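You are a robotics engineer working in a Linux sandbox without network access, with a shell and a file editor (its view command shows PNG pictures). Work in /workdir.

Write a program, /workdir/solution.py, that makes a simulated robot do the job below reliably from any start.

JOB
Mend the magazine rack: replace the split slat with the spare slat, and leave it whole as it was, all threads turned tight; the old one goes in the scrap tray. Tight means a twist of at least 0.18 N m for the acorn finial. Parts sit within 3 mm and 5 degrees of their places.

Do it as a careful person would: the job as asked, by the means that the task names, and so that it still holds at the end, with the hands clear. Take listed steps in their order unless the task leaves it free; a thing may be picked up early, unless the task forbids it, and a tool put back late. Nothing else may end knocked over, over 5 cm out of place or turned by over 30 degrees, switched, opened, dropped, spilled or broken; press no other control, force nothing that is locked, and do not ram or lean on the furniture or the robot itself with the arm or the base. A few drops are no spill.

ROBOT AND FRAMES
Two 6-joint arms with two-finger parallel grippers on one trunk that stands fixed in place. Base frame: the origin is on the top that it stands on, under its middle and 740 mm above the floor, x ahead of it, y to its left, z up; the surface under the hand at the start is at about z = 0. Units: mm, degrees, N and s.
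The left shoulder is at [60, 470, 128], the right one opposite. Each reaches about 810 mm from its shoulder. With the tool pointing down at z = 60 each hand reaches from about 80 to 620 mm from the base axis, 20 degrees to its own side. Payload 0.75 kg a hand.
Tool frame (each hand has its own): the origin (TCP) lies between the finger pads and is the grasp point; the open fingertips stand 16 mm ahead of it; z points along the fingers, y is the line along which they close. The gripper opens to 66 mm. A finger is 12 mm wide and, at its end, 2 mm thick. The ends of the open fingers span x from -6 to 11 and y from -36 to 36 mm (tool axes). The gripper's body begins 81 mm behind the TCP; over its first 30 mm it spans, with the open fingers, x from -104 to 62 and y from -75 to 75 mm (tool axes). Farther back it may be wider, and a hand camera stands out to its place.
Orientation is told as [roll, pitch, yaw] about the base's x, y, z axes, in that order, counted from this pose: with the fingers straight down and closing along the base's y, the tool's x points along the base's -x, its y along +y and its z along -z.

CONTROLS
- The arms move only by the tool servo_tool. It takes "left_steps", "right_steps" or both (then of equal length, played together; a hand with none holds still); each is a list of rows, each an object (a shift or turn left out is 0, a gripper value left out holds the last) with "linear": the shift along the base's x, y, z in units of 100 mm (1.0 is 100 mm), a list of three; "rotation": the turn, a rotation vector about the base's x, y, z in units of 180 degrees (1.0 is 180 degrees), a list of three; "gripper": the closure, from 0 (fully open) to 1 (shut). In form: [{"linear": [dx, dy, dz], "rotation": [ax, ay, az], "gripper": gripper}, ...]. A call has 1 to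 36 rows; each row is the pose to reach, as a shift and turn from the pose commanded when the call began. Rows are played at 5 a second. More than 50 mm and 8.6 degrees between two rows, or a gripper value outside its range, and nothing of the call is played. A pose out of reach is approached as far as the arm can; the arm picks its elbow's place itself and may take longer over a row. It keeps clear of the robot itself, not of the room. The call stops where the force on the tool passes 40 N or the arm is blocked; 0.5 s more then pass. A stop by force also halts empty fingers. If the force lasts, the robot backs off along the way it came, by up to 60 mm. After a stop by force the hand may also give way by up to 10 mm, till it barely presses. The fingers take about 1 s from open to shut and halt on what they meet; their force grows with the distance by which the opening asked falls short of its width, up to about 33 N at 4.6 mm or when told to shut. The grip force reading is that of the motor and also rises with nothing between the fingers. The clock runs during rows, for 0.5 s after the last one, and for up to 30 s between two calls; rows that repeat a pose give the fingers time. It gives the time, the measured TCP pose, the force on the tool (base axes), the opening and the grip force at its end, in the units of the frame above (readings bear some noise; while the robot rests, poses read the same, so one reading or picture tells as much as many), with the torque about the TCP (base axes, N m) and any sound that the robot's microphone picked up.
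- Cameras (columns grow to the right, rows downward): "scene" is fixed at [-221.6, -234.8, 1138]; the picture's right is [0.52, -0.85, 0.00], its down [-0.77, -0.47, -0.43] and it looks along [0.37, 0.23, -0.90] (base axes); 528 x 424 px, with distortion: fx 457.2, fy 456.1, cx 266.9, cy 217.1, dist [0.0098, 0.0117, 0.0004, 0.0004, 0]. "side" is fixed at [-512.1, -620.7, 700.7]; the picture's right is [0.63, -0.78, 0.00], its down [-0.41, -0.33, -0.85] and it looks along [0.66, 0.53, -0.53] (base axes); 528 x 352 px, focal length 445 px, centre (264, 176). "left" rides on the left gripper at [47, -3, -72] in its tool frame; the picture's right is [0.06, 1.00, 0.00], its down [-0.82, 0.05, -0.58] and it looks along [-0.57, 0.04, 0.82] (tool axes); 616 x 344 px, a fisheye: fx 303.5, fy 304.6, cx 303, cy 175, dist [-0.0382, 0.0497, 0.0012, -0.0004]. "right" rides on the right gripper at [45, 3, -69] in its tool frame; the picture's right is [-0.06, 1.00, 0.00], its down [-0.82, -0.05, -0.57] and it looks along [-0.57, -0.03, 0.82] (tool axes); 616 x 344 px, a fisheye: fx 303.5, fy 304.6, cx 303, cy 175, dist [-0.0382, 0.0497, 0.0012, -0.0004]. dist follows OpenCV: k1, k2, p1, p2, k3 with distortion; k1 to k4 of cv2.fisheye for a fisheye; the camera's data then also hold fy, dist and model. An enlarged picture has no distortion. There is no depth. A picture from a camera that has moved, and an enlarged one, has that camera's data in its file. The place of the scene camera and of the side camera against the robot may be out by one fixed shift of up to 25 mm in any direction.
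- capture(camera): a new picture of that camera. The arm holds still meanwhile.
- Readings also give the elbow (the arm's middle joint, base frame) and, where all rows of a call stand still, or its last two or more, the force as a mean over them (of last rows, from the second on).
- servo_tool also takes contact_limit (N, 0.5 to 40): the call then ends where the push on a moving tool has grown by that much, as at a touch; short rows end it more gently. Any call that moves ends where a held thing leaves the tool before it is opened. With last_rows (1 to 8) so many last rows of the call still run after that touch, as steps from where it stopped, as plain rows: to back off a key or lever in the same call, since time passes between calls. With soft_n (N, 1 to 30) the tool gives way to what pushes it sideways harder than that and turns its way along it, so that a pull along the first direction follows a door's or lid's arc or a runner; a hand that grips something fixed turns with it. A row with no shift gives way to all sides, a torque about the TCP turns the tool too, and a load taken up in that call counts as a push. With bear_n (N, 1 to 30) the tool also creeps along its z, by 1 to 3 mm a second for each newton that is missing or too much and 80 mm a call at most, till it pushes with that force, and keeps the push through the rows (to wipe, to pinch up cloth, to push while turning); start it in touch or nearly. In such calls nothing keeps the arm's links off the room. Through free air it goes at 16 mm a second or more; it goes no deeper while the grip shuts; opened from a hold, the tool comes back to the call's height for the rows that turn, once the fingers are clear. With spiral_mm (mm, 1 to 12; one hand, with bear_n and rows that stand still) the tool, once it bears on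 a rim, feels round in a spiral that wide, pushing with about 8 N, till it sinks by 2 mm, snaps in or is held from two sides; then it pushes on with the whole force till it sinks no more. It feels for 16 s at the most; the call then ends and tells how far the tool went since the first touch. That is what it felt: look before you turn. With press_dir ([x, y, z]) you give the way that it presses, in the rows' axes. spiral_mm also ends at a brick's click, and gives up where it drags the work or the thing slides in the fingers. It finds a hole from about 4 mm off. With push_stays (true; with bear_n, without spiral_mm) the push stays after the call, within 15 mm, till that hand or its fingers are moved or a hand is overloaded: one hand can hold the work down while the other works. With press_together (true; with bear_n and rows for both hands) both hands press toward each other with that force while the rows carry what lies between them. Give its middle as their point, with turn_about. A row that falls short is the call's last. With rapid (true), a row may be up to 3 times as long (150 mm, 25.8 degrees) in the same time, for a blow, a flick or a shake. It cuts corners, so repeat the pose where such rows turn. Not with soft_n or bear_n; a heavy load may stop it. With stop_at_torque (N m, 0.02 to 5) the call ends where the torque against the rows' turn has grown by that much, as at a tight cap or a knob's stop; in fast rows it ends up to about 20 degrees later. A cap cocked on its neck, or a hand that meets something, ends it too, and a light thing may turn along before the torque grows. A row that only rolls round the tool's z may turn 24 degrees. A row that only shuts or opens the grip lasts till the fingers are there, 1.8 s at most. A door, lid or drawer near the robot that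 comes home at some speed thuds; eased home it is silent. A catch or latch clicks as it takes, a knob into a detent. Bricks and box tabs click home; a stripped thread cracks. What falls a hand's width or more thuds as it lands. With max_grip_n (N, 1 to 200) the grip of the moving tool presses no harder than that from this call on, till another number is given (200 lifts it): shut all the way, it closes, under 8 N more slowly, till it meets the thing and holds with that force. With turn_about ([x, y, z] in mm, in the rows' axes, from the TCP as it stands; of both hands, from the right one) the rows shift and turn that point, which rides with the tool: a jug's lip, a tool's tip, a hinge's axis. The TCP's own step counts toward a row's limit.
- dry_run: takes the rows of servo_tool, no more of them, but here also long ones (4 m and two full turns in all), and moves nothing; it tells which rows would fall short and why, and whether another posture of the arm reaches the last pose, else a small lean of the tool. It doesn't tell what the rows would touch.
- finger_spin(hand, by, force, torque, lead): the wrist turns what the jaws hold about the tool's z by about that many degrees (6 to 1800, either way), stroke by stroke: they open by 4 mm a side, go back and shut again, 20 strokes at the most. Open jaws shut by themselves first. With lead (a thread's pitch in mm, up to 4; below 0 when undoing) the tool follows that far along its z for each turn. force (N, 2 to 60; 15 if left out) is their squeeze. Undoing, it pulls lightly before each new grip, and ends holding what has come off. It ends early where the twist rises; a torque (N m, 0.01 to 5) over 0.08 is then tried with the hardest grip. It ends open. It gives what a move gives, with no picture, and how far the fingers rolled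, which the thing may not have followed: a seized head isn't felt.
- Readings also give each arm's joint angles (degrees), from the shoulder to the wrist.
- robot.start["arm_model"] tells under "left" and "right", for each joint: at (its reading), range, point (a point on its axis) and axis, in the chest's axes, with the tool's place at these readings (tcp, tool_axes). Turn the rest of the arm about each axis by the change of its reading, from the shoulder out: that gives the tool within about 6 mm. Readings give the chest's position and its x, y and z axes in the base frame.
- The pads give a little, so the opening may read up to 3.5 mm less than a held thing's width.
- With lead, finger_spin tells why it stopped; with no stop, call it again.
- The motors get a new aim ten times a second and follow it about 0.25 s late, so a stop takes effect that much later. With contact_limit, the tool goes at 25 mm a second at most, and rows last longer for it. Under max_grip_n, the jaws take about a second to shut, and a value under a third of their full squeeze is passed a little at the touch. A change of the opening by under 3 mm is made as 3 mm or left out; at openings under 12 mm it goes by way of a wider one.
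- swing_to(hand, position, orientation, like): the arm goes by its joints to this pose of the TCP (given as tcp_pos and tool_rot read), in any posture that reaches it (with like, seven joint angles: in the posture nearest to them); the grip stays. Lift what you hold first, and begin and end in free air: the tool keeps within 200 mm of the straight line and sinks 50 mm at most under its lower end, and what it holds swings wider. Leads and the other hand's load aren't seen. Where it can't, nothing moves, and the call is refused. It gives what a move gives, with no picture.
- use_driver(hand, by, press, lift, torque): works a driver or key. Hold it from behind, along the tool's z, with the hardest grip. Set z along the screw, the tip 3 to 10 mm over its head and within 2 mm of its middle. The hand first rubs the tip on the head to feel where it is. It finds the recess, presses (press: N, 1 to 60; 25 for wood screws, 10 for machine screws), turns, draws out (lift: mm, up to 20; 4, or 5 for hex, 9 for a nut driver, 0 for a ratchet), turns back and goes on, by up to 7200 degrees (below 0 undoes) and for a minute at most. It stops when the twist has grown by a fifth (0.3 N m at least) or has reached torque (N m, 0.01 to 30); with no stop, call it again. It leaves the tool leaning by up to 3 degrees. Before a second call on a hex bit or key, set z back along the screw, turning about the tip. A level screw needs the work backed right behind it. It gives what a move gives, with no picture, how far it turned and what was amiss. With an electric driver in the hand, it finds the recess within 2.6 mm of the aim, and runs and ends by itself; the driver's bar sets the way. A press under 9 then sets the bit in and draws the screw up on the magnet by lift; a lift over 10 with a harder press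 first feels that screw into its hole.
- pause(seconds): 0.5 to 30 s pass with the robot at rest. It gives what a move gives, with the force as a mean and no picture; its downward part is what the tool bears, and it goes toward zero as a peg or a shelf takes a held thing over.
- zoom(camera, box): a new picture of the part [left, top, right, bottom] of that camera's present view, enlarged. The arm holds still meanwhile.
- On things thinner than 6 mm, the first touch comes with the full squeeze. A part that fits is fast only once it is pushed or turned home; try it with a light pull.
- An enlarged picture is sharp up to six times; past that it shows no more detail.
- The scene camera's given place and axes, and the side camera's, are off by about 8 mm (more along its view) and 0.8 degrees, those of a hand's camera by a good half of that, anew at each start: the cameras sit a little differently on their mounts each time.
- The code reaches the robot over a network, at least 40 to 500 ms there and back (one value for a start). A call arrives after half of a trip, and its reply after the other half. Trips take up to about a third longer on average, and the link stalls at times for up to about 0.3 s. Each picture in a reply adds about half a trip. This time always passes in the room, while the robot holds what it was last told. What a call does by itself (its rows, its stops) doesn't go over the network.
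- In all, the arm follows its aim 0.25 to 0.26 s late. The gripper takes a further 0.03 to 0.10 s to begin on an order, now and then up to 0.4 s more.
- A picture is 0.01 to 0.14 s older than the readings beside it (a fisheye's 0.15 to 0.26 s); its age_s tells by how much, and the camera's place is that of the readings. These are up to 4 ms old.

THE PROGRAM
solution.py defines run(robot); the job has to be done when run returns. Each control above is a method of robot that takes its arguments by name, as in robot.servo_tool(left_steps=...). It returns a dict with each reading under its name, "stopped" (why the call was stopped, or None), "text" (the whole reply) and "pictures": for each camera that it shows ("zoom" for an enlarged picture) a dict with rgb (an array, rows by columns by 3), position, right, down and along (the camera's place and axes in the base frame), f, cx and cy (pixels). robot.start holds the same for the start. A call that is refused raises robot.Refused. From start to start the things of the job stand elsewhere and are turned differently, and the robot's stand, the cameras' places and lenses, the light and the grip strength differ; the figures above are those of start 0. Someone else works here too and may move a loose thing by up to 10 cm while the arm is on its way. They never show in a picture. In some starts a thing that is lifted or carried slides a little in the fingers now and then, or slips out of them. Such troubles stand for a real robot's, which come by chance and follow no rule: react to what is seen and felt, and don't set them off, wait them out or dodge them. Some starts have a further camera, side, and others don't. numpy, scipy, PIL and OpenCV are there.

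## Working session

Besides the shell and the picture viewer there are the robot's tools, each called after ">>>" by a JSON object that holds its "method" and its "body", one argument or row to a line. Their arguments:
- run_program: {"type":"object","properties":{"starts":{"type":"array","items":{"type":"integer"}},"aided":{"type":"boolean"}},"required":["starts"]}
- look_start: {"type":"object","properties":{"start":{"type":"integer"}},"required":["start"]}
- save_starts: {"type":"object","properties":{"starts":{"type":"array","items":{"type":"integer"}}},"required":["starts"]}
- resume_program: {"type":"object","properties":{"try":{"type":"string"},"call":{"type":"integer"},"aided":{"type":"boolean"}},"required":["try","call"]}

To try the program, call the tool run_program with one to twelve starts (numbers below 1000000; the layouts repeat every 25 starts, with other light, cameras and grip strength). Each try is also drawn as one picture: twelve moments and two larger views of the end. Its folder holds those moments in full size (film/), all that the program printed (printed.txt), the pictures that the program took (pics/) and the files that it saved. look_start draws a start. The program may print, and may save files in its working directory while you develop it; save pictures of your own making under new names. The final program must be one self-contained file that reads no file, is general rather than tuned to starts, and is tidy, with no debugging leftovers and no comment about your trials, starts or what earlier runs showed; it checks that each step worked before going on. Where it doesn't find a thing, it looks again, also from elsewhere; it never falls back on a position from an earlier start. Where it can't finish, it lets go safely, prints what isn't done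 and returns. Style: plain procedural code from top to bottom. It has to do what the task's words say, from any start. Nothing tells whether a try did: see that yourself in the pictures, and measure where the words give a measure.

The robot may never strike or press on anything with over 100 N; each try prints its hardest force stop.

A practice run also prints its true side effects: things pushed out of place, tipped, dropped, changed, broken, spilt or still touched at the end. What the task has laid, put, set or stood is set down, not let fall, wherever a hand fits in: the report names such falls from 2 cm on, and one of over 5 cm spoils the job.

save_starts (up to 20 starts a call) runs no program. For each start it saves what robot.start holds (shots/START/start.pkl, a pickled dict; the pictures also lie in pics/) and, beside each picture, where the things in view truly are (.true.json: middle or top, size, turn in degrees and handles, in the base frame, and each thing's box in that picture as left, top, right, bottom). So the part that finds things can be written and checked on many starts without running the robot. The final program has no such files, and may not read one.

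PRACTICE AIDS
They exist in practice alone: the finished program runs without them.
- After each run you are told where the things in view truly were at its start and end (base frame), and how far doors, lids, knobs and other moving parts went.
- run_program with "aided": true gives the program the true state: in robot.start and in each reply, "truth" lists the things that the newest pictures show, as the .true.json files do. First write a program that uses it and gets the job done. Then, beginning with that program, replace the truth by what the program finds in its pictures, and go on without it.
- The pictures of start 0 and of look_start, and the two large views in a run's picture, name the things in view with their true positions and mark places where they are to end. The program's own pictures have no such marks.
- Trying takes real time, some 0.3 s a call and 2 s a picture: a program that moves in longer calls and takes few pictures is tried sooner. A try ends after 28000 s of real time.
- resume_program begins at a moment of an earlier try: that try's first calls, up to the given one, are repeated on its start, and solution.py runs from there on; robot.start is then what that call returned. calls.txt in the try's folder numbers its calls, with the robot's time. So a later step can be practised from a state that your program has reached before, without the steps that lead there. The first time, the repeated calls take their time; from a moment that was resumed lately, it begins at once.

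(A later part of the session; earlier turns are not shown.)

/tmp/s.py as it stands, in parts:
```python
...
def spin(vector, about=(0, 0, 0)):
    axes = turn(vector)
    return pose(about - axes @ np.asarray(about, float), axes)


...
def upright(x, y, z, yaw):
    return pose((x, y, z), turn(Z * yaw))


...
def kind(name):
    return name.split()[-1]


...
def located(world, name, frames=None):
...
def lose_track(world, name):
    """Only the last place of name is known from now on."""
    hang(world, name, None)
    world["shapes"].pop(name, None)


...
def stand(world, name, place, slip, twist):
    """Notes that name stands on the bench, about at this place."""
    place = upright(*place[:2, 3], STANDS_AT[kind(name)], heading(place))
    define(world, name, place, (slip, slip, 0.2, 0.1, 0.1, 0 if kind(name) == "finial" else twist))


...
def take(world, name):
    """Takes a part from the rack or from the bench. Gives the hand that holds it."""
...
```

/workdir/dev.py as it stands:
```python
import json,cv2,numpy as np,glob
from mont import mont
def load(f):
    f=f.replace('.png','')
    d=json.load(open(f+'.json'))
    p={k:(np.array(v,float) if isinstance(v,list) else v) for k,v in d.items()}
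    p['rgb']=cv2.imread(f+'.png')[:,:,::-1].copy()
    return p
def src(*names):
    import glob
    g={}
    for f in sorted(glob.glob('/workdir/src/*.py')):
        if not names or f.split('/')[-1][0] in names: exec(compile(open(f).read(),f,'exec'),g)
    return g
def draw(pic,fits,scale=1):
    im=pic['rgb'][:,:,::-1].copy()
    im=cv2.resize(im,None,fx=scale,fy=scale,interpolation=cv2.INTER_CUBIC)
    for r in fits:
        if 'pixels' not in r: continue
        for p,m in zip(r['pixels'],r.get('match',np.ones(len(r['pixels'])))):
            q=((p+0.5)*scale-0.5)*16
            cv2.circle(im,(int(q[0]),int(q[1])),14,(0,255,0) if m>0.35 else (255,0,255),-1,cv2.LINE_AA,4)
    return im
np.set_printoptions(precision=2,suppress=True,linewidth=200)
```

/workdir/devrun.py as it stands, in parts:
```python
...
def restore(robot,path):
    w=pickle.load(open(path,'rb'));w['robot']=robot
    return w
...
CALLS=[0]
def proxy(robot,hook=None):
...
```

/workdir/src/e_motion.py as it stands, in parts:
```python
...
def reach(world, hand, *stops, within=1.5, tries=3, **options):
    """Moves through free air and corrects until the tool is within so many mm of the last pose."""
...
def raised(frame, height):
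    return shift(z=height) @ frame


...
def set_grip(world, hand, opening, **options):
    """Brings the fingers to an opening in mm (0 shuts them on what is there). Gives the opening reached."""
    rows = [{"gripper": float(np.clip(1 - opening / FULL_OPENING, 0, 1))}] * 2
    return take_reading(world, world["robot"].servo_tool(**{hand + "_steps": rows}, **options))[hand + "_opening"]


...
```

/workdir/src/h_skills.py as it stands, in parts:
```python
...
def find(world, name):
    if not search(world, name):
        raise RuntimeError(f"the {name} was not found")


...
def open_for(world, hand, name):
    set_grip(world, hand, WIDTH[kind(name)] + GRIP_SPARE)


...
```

>>> {"method": "resume_program", "body": {
  "try": "029_start26",
  "call": 726,
  "aided": true
}}

```text
start 26: the program ran to its end; ended at 1220 s after 30 calls; force stops 0; side effects: none; picture: runs/030_start26/film.png
truly, at the start (base frame, mm): ash slat middle [78.0, -50.0, 56.0], turned -90.0 degrees; ash slat middle [78.0, -50.0, 81.0], turned -90.0 degrees; spare slat middle [122.0, -318.0, 12.0], turned -22.0 degrees; ash slat middle [78.0, -50.0, 131.0], turned -90.0 degrees; ash slat middle [78.0, -50.0, 156.0], turned -90.0 degrees; ash slat middle [78.0, -50.0, 181.0], turned -90.0 degrees; top rail middle [78.0, -50.0, 204.0], turned -90.0 degrees; acorn finial middle [78.0, 86.0, 231.0], turned -90.0 degrees; acorn finial middle [78.0, -186.0, 231.0], turned -90.0 degrees; split slat middle [78.0, -50.0, 106.0], turned -90.0 degrees; scrap top [130.0, 260.0, 4.0], turned -90.0 degrees; leaflet middle [445.0, -363.0, 133.0], turned -84.0 degrees; magazine rack middle [141.0, -50.0, 125.0], turned -90.0 degrees; carpenter pencil middle [539.0, 457.0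, 4.0], turned -84.0 degrees; scrap tray middle [130.0, 260.0, 18.0], turned -90.0 degrees
truly, at the end (base frame, mm): ash slat middle [76.0, -49.0, 56.0], turned -90.0 degrees; ash slat middle [76.0, -49.0, 81.0], turned -90.0 degrees; spare slat middle [76.0, -49.0, 106.0], turned -90.0 degrees; ash slat middle [76.0, -49.0, 131.0], turned -90.0 degrees; ash slat middle [76.0, -49.0, 156.0], turned -90.0 degrees; ash slat middle [76.0, -49.0, 181.0], turned -90.0 degrees; top rail middle [76.0, -50.0, 204.0], turned -90.0 degrees; acorn finial middle [76.0, 87.0, 231.0], turned -106.0 degrees; acorn finial middle [76.0, -185.0, 231.0], turned 25.0 degrees; split slat middle [126.0, 261.0, 16.0], turned 180.0 degrees; scrap top [130.0, 260.0, 4.0], turned -90.0 degrees; leaflet middle [445.0, -363.0, 133.0], turned -84.0 degrees; scrap tray middle [130.0, 260.0, 18.0], turned -90.0 degrees; magazine rack middle [139.0, -49.0, 125.0], turned -90.0 degrees; carpenter pencil middle [539.0, 457.0, 4.0], turned -84.0 degrees
The rack is mended.
```

```bash
cd /workdir && grep -A1 "SAVED step0[689]" runs/029_start2[35]/log.txt; cat > solution.py <<'E'
import sys; sys.path.insert(0,'/workdir')
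import devrun, numpy as np
G=devrun.G
def run(robot):
    globals().update({k:v for k,v in G.items() if k!='run'})
    P=devrun.proxy(robot); w=restore(P,'/workdir/runs/029_start23/step09.pkl'); devrun.CALLS[0]=w['_call']
    for name in ('number 6 slat','number 5 slat','number 4 slat','left finial','right finial'):
        for h,tilt in ((0,0),(20,0),(35,8),(50,0),(40,18)):
            hand=take(w,name)
            T=raised(located(w,hand),h)
            reach(w,hand,spin(T[:3,1]*tilt*(kind(name)=='slat'),T[:3,3])@T,within=5)
            set_grip(w,hand,WIDTH[kind(name)]+4)
            P.pause(seconds=2)
            c=located(w,name)[:3,3]
            lose_track(w,name); open_for(w,hand,name); reach(w,hand,raised(located(w,hand),60),within=8)
            r=P.capture(camera=hand); t=r['truth']; t=t['things'] if isinstance(t,dict) else t
            t=min([x for x in t if 'centre' in x and kind(name) in x['name']],key=lambda x:np.linalg.norm(np.subtract(x['centre'],c)))
            print(name,'from',c.round(),'->',t['centre'],t['yaw'],t.get('tilt'),'call',devrun.CALLS[0])
            if (t.get('tilt') or 0)>20 or (kind(name)=='slat' and t['centre'][2]<9):
                w['shapes'][name]=SHAPES[kind(name)]
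                stand(w,name,upright(*t['centre'],t['yaw']+90),5,5)
                break
            find(w,name)
E
```

```text
runs/029_start23/log.txt:SAVED step06 clock 470.6
runs/029_start23/log.txt-   at call 247
--
runs/029_start23/log.txt:SAVED step08 clock 538.0
runs/029_start23/log.txt-   at call 282
--
runs/029_start23/log.txt:SAVED step09 clock 579.8
runs/029_start23/log.txt-   at call 302
--
runs/029_start25/log.txt:SAVED step06 clock 462.5
runs/029_start25/log.txt-   at call 250
--
runs/029_start25/log.txt:SAVED step08 clock 530.3
runs/029_start25/log.txt-   at call 289
--
runs/029_start25/log.txt:SAVED step09 clock 566.5
runs/029_start25/log.txt-   at call 306
```

>>> {"method": "resume_program", "body": {
  "try": "029_start23",
  "call": 302,
  "aided": true
}}

```text
start 23: the program crashed; ended at 905 s after 205 calls; force stops 0; side effects: wr frame was pushed out of place; picture: runs/031_start23/film.png
truly, at the start (base frame, mm): ash slat middle [128.0, -100.0, 56.0], turned -90.0 degrees; ash slat middle [128.0, -100.0, 81.0], turned -90.0 degrees; spare slat middle [101.0, -308.0, 12.0], turned 14.0 degrees; ash slat middle [128.0, -100.0, 131.0], turned -90.0 degrees; ash slat middle [128.0, -100.0, 156.0], turned -90.0 degrees; ash slat middle [128.0, -100.0, 181.0], turned -90.0 degrees; top rail middle [128.0, -100.0, 204.0], turned -90.0 degrees; acorn finial middle [128.0, 36.0, 231.0], turned -90.0 degrees; acorn finial middle [128.0, -236.0, 231.0], turned -90.0 degrees; split slat middle [128.0, -100.0, 106.0], turned -90.0 degrees; scrap top [180.0, 210.0, 4.0], turned -90.0 degrees; magazine rack middle [191.0, -100.0, 125.0], turned -90.0 degrees; leaflet middle [470.0, -448.0, 133.0], turned -91.0 degrees
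truly, at the end (base frame, mm): ash slat middle [205.0, -13.0, 56.0], turned -90.0 degrees; ash slat middle [205.0, -13.0, 81.0], turned -90.0 degrees; spare slat middle [101.0, -308.0, 12.0], turned 14.0 degrees; ash slat middle [210.0, 312.0, 6.0], turned 180.0 degrees; ash slat middle [428.0, 158.0, 6.0], turned -89.0 degrees; ash slat middle [355.0, 429.0, 6.0], turned 2.0 degrees; top rail middle [470.0, 240.0, 8.0], turned -90.0 degrees; acorn finial middle [406.0, 409.0, 16.0], turned 136.0 degrees; acorn finial middle [296.0, -217.0, 19.0], turned 107.0 degrees; split slat middle [178.0, 221.0, 16.0], turned 180.0 degrees; scrap top [180.0, 210.0, 4.0], turned -90.0 degrees; leaflet middle [470.0, -448.0, 133.0], turned -91.0 degrees; scrap tray middle [180.0, 210.0, 18.0], turned -90.0 degrees; magazine rack middle [268.0, -13.0, 125.0], turned -90.0 degrees
number 6 slat from [354. 444.  55.] -> [357.0, 445.0, 12.0] 0.0 0 call 319
number 6 slat from [352. 447.  74.] -> [355.0, 429.0, 6.0] 1.0 90 call 340
number 5 slat from [406. 155.  53.] -> [412.0, 156.0, 12.0] -89.0 0 call 362
number 5 slat from [406. 154.  68.] -> [414.0, 155.0, 12.0] -91.0 0 call 382
number 5 slat from [408. 155.  85.] -> [428.0, 158.0, 6.0] -89.0 90 call 402
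number 4 slat from [202. 336.  55.] -> [210.0, 312.0, 6.0] 180.0 90 call 418
left finial from [382. 335.  40.] -> [388.0, 335.0, 19.0] -130.0 0 call 435
left finial from [382. 336.  61.] -> [388.0, 336.0, 19.0] -123.0 0 call 454
left finial from [385. 337.  75.] -> [406.0, 409.0, 16.0] 136.0 121 call 476
right finial from [ 298. -307.   41.] -> [300.0, -304.0, 19.0] 105.0 0 call 492
Traceback (most recent call last):
  File "solution.py", line 9, in run
    hand=take(w,name)
  File "/workdir/src/i_job.py", line 15, in take
    return take_from_bench(world, name, [hand] if kind(name) == "finial" else HANDS)
  File "/workdir/src/h_skills.py", line 228, in take_from_bench
    hand, frame, along = choose_grip(world, name, hands)
                         ~~~~~~~~~~~^^^^^^^^^^^^^^^^^^^^
  File "/workdir/src/g_room.py", line 59, in choose_grip
    raise RuntimeError(f"there is no room to take the {name}")
RuntimeError: there is no room to take the right finial
```

```bash
cd /workdir
ls runs/031_start23/pics | tail -8; ls runs/031_start23/pics | wc -l; grep -n "acorn" runs/031_start23/truth.jsonl | python3 -c "
import sys,json
last=None
for l in sys.stdin:
    c,n,t=json.loads(l.split(':',1)[1]); a=[x[1:] for x in t if x[0]=='acorn finial' and x[1][1]>0]
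    if a and a!=last and c>470: print(c,n,a); last=a
"; tail -3 runs/031_start23/calls.txt
```

```text
550_right.json
550_right.png
553_right.json
553_right.png
556_right.json
556_right.png
561_right.json
561_right.png
118
471 52 [[[390.0, 337.0, 92.0], -123.0, 0]]
472 52 [[[405.0, 409.0, 17.0], 133.0, 123]]
473 52 [[[406.0, 409.0, 16.0], 136.0, 121]]
505 900.1 s servo_tool
506 904.6 s servo_tool
507 904.9 s capture
```

View /workdir/runs/031_start23/film.png

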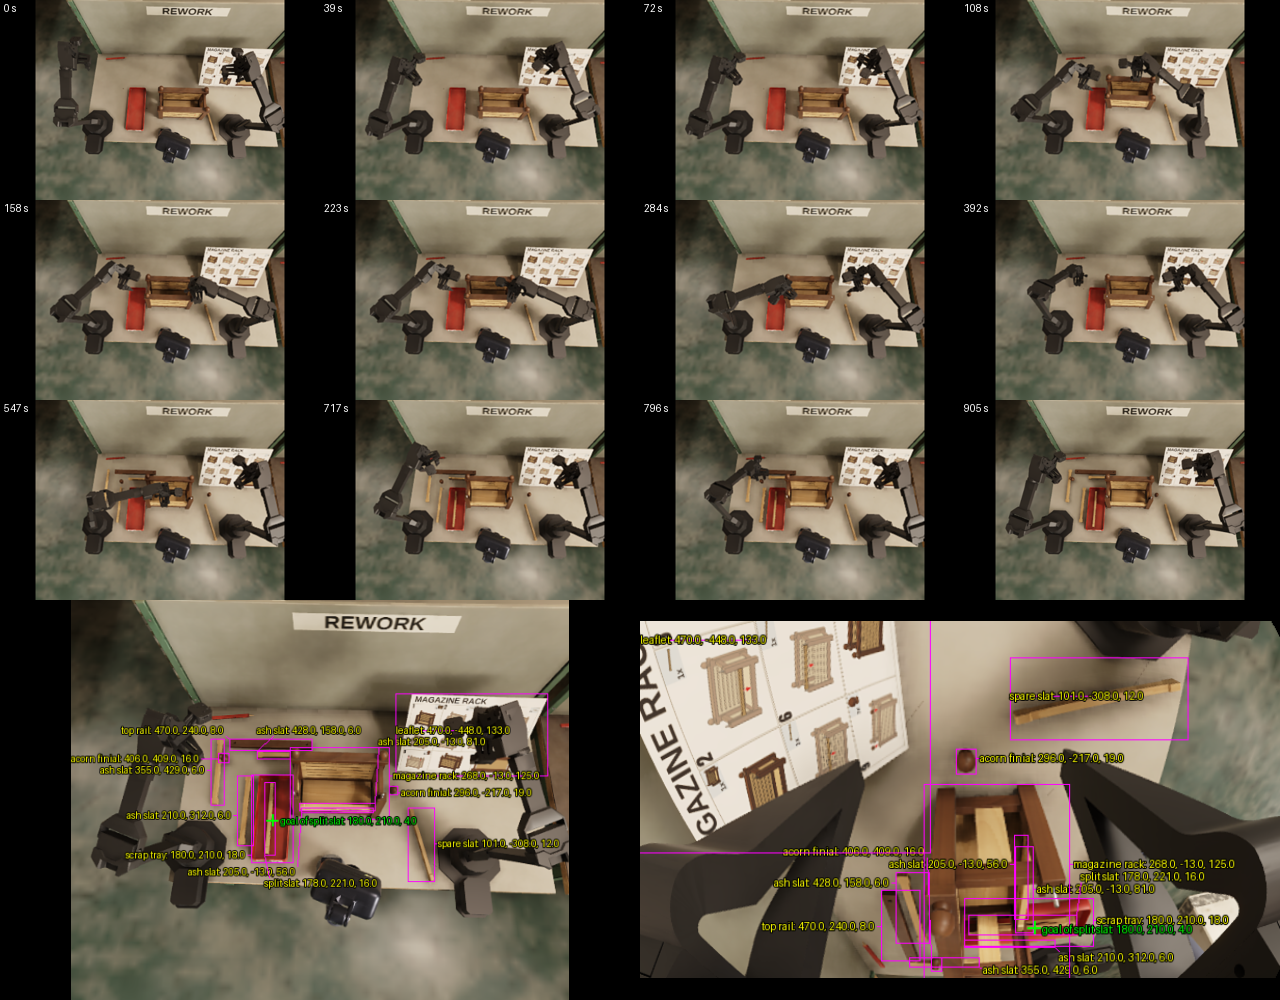

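```bash
cd /workdir && ls && wc -l src/*.py
```

```text
__pycache__
ba.py
build.py
cal.pkl
dev.py
dev_solution.py
devrun.py
e1.py
e2.py
e3.py
e4.py
e5.py
ed.py
final_v1.py
lay.py
lib0.py
lint.py
mont.py
mv.py
pics
runs
shots
sl.py
solution.py
src
src_v1
src_v2
src_v3
src_v4
src_v5
src_v6
st.py
st2.py
start0
summ.py
t1.py
t10.py
t11.py
t12.py
t13.py
t14.py
t15.py
t16.py
t17.py
t18.py
t19.py
t2.py
t20.py
t21.py
t22.py
t23.py
t24.py
t25.py
t26.py
t27.py
t28.py
t3.py
t4.py
t5.py
t6.py
t7.py
t8.py
t9.py
tr.py
tz.py
v
  123 src/a_geom.py
  194 src/b_fit.py
  101 src/c_things.py
  269 src/d_world.py
  221 src/e_motion.py
  149 src/f_find.py
  143 src/g_room.py
  525 src/h_skills.py
  158 src/i_job.py
 1883 total
```

```bash
cd /workdir && cat src/_head.txt src/a_geom.py src/c_things.py
```

```text
"""Mends the magazine rack.

The rack is slid to where both arms reach the side with the split slat. The finials, the top rail and the slats
above the split one are taken off and stood on the bench, the split slat is laid in the scrap tray, the spare one
and all the rest are fitted, the finials are turned tight, and the rack is slid back.

Things are placed by fitting their outlines to pictures. While one hand feeds a part in, the other one watches.
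"""
import cv2
import numpy as np
from scipy.ndimage import gaussian_filter1d
from scipy.spatial import ConvexHull
from scipy.spatial.transform import Rotation

# ---------------------------------------------------------------- poses (4 x 4, mm and degrees)

X, Y, Z = np.eye(3)
FINGERS_DOWN = np.diag([-1.0, 1.0, -1.0])


def turn(vector):
    return cv2.Rodrigues(np.radians(np.asarray(vector, float)))[0]


def turn_of(matrix):
    return Rotation.from_matrix(matrix[:3, :3]).as_rotvec(degrees=True)


def pose(place=(0, 0, 0), axes=None):
    result = np.eye(4)
    result[:3, 3] = place
    if axes is not None:
        result[:3, :3] = axes
    return result


def shift(x=0.0, y=0.0, z=0.0):
    return pose((x, y, z))


def spin(vector, about=(0, 0, 0)):
    axes = turn(vector)
    return pose(about - axes @ np.asarray(about, float), axes)


def inverse(frame):
    return pose(-frame[:3, :3].T @ frame[:3, 3], frame[:3, :3].T)


def carry(frame, points):
    return np.asarray(points, float) @ frame[:3, :3].T + frame[:3, 3]


def nudged(frame, step):
    """The frame shifted by step[:3] and turned by step[3:], in its own axes."""
    return frame @ pose(step[:3], turn(step[3:]))


def offset(frame, other):
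    """The step that nudges frame into other."""
    between = inverse(frame) @ other
    return np.r_[between[:3, 3], turn_of(between)]


def heading(frame):
    return np.degrees(np.arctan2(frame[1, 0], frame[0, 0]))


def upright(x, y, z, yaw):
    return pose((x, y, z), turn(Z * yaw))


def unit(vectors):
    return vectors / np.maximum(np.linalg.norm(vectors, axis=-1, keepdims=True), 1e-9)


def wrapped(angle, period=360.0):
    return (angle + period / 2) % period - period / 2


# ---------------------------------------------------------------- cameras

def stated_pose(picture):
    axes = np.column_stack([picture["right"], picture["down"], picture["along"]])
    return pose(picture["position"], Rotation.from_matrix(axes).as_matrix())


def project(picture, points):
    """Pixels of points that are given in the camera's axes."""
    x, y, z = np.moveaxis(np.asarray(points, float), -1, 0)
    k = picture.get("dist", np.zeros(5))
    if picture.get("model") == "fisheye":
        radius = np.maximum(np.hypot(x, y), 1e-9)
        a = np.minimum(np.arctan2(radius, z), 1.6)
        scale = a * (1 + k[0] * a ** 2 + k[1] * a ** 4 + k[2] * a ** 6 + k[3] * a ** 8) / radius
        u, v = x * scale, y * scale
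    else:
        x, y = np.clip(np.array([x, y]) / np.maximum(z, 1e-3), -3, 3)
        r2 = x * x + y * y
        scale = 1 + k[0] * r2 + k[1] * r2 ** 2
        u = x * scale + 2 * k[2] * x * y + k[3] * (r2 + 2 * x * x)
        v = y * scale + k[2] * (r2 + 2 * y * y) + 2 * k[3] * x * y
    f = picture["f"]
    return np.stack([f * u + picture["cx"] - 0.5, picture.get("fy", f) * v + picture["cy"] - 0.5], -1)


def inside(picture, pixels, margin=0):
    rows, columns = picture["rgb"].shape[:2]
    return np.all((pixels >= margin) & (pixels <= np.array([columns, rows]) - 1 - margin), axis=-1)


def sample(image, pixels):
    flat = np.asarray(pixels, np.float32).reshape(-1, 2)
    grid = np.resize(flat, (len(flat) // 512 + 1, 512, 2))
    values = cv2.remap(image, grid, None, cv2.INTER_LINEAR, borderMode=cv2.BORDER_REPLICATE)
    return values.reshape((-1,) + image.shape[2:])[:len(flat)].reshape(pixels.shape[:-1] + image.shape[2:])


# From the logarithms of red, green and blue to brightness, redness and yellowness.
SHADES = np.array([[0.3, 1, 0], [0.5, -1, 1], [0.2, 0, -1]], np.float32)


def colours(picture):
    if "colours" not in picture:
        picture["colours"] = picture["rgb"].astype(np.float32)
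    return picture["colours"]


def shades(picture):
    """Brightness, redness and yellowness, on a scale that the light's strength does not change."""
    return np.log(colours(picture) + 14) @ SHADES

# ---------------------------------------------------------------- the shapes of the things

HAND_BODY = [block(*spans, ROBOT) for spans in (
    ((-32, 32), (-76, 76), (-112, -78)), ((-106, -25), (-26, 26), (-145, -80)),
    ((30, 64), (-18, 18), (-100, -58)), ((-40, 40), (-40, 40), (-235, -110)))]


def finger_solids(opening):
    """The two blades of a gripper in its tool frame, then all that lies behind them."""
    blade = [(7.7, 0, 16), (7.7, 2, 16), (-2, 0, 16), (-2, 2, 16), (15, 3.6, -20), (15, 17.5, -20),
             (-29.5, 7.7, -60), (-29.5, 25, -60), (15, 7.7, -60)]
    bulge = [(18 + 11 * np.cos(a), y, -30 + 11 * np.sin(a)) for a in np.arange(8) * np.pi / 4 for y in (5, 33)]
    root = [(x, y, z) for x in (-20, 20) for y, z in ((12, -25), (20, -25), (12, -60), (40, -60))]
    return [solid((np.array(shape) + Y * opening / 2) * [1, side, 1], ROBOT)
            for shape in (blade, bulge, root) for side in (-1, 1)] + HAND_BODY


# A slat's frame has its origin in the middle, y along it and z up; so has the rail's.
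SLAT_END, SLAT_HEIGHT = 130.0, 24.85
SLAT = [block((-6, 6), (-108, 108), (-9.4, 9.4), ASH, 0.6)] + [
    solid([(x, side * y, up * z) for x in (-6, 6) for up in (-1, 1)
           for y, z in ((108, 10.4), (110, 12.4), (128, 12.4), (130, 10.4))], ASH, 0.4) for side in (-1, 1)]
RAIL = [block((-16, 16), (-156, 156), (-8, 8), WALNUT, 1.0)]
# A finial's frame has its origin in the middle of its foot.
FINIAL = [lathed(profile, WALNUT) for profile in (
    [(11, 0), (11, 3.8), (9.2, 7.6)], [(9.2, 7.6), (11.2, 12.5)],
    [(11.2, 12.5), (14.1, 15.2), (14.1, 26.2), (10.7, 33.1), (3.6, 38)])]
TRAY_FLOOR = 4.0
TRAY = [block((-60, 60), (-155, 155), (0, TRAY_FLOOR), RED)] + [
    block(xs, ys, (TRAY_FLOOR, 35), RED) for side in (-1, 1)
    for xs, ys in (((side * 57, side * 60), (-155, 155)), ((-57, 57), (side * 152, side * 155)))]
# The leaflet leans back on a stand; its frame has its origin under the middle of its lower edge.
LEAFLET = placed([block((0, 1.5), (-210, 210), (0, 303), PAPER)], shift(2, 0, 3) @ spin(Y * 30))

# The rack's frame has its origin on the bench, under the middle of the side that comes apart; x points
# to the other side.
DEPTH, POST_Y, POST_TOP, RAIL_TOP, STUD_TOP, SLAT_FLOOR = 124.0, 136.0, 196.0, 212.0, 222.7, 44.0
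LOOSE_GAP, PITCH = 6.0, 1.0
STUD = [lathed([(2.9, POST_TOP), (2.9, STUD_TOP - 1.2), (1.9, STUD_TOP)], STEEL, 12)]


def kind(name):
    return name.split()[-1]


def slat_seat(level):
    return shift(z=SLAT_FLOOR + (level + 0.5) * SLAT_HEIGHT)


# Where each part that comes off belongs, from the first to come off to the last.
SEATS = {"right finial": shift(0, -POST_Y, RAIL_TOP), "left finial": shift(0, POST_Y, RAIL_TOP),
         "top rail": shift(z=POST_TOP + 8), **{f"number {level + 1} slat": slat_seat(level) for level in range(5, -1, -1)}}


def rack_solids(fitted):
    """The frame of the rack with those of its parts that are fitted."""
    slats = sum(kind(name) == "slat" for name in fitted)
    parts = [block((7, DEPTH - 7), (-126, 126), (18, 24), ASH)]
    for x in (0, DEPTH):
        parts.append(block((x - 7, x + 7), (-122, 122), (18, 44), WALNUT, 1.0))
    for side, finial in ((-1, "right finial"), (1, "left finial")):
        y = side * POST_Y
        parts.append(block((DEPTH - 14, DEPTH + 14), (y - 14, y + 14), (0, POST_TOP), WALNUT, 1.0))
        parts.append(block((-14, 14), (side * 130.8, side * 150), (0, POST_TOP), WALNUT, 1.0))
        parts += [block(xs, (side * 122, side * 130.8), (0, POST_TOP), WALNUT, 1.0) for xs in ((-14, -6.3), (6.3, 14))]
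        parts += [block((14, DEPTH - 14), (y - 7, y + 7), zs, WALNUT, 1.0) for zs in ((18, 44), (156, 182))]
        parts.append(block((DEPTH / 2 - 20, DEPTH / 2 + 20), (y - 4, y + 4), (44, 156), ASH, 0.5))
        parts += placed(FINIAL, shift(DEPTH, y, RAIL_TOP))
        parts += placed(FINIAL, SEATS[finial]) if finial in fitted else placed(STUD, shift(y=y))
    parts += placed(RAIL, shift(DEPTH, 0, POST_TOP + 8))
    parts += [block((x - 6, x + 6), (-130, 130), (47, SLAT_FLOOR + count * SLAT_HEIGHT - 3), ASH, 0.6)
              for x, count in ((0, slats), (DEPTH, 6)) if count]
    if "top rail" in fitted:
        parts += placed(RAIL, SEATS["top rail"])
    elif slats:
        parts += placed(SLAT[1:], slat_seat(slats - 1))
    return parts


# For each kind of thing: one convex solid that holds it, the height of its origin when it stands on the
# bench, and its stuff with the flat patches (frame, half width, half length) by which it is spotted.
BULK = {"slat": block((-6, 6), (-130, 130), (-12.4, 12.4), ASH), "rail": RAIL[0],
        "finial": block((-14, 14), (-14, 14), (0, 38), WALNUT), "tray": block((-60, 60), (-155, 155), (0, 35), RED),
        "rack": block((-16, DEPTH + 16), (-156, 156), (0, 250), WALNUT),
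        "leaflet": solid([(x, y, z) for y in (-210, 210) for x, z in ((0, 0), (193, 0), (150, 266), (160, 266))], PAPER)}
STANDS_AT = {"slat": 12.4, "rail": 8.0, "finial": 0.0, "tray": 0.0, "rack": 0.0, "leaflet": 0.0}
PATCHES = {"slat": (ASH, [(shift(z=3), 2, 124)]), "rail": (WALNUT, [(shift(z=4), 11, 150)]),
           "finial": (WALNUT, [(shift(z=20), 7, 7)]), "tray": (RED, [(shift(z=20), 52, 147)]),
           "rack": (WALNUT, [(shift(x, 0, 206), 11, 150) for x in (0, DEPTH)]),
           "leaflet": (PAPER, [(shift(78, 0, 134) @ spin(-Y * 60), 144, 203)])}
BARS = ("slat", "rail")
# The opening that the fingers read on each kind of part, and the height of the grip over its origin.
WIDTH = {"slat": 10.8, "rail": 31.1, "finial": 26.2}
GRIP_HEIGHT = {"slat": 8.0, "rail": 10.5, "finial": 25.0}
SHAPES = {"slat": SLAT, "rail": RAIL, "finial": FINIAL, "tray": TRAY, "leaflet": LEAFLET}


def edge_points(solids, spacing=20.0):
    return np.vstack([np.linspace(first, last, int(np.linalg.norm(last - first) / spacing) + 2)
                      for part in solids for first, last in part["ends"]])
```

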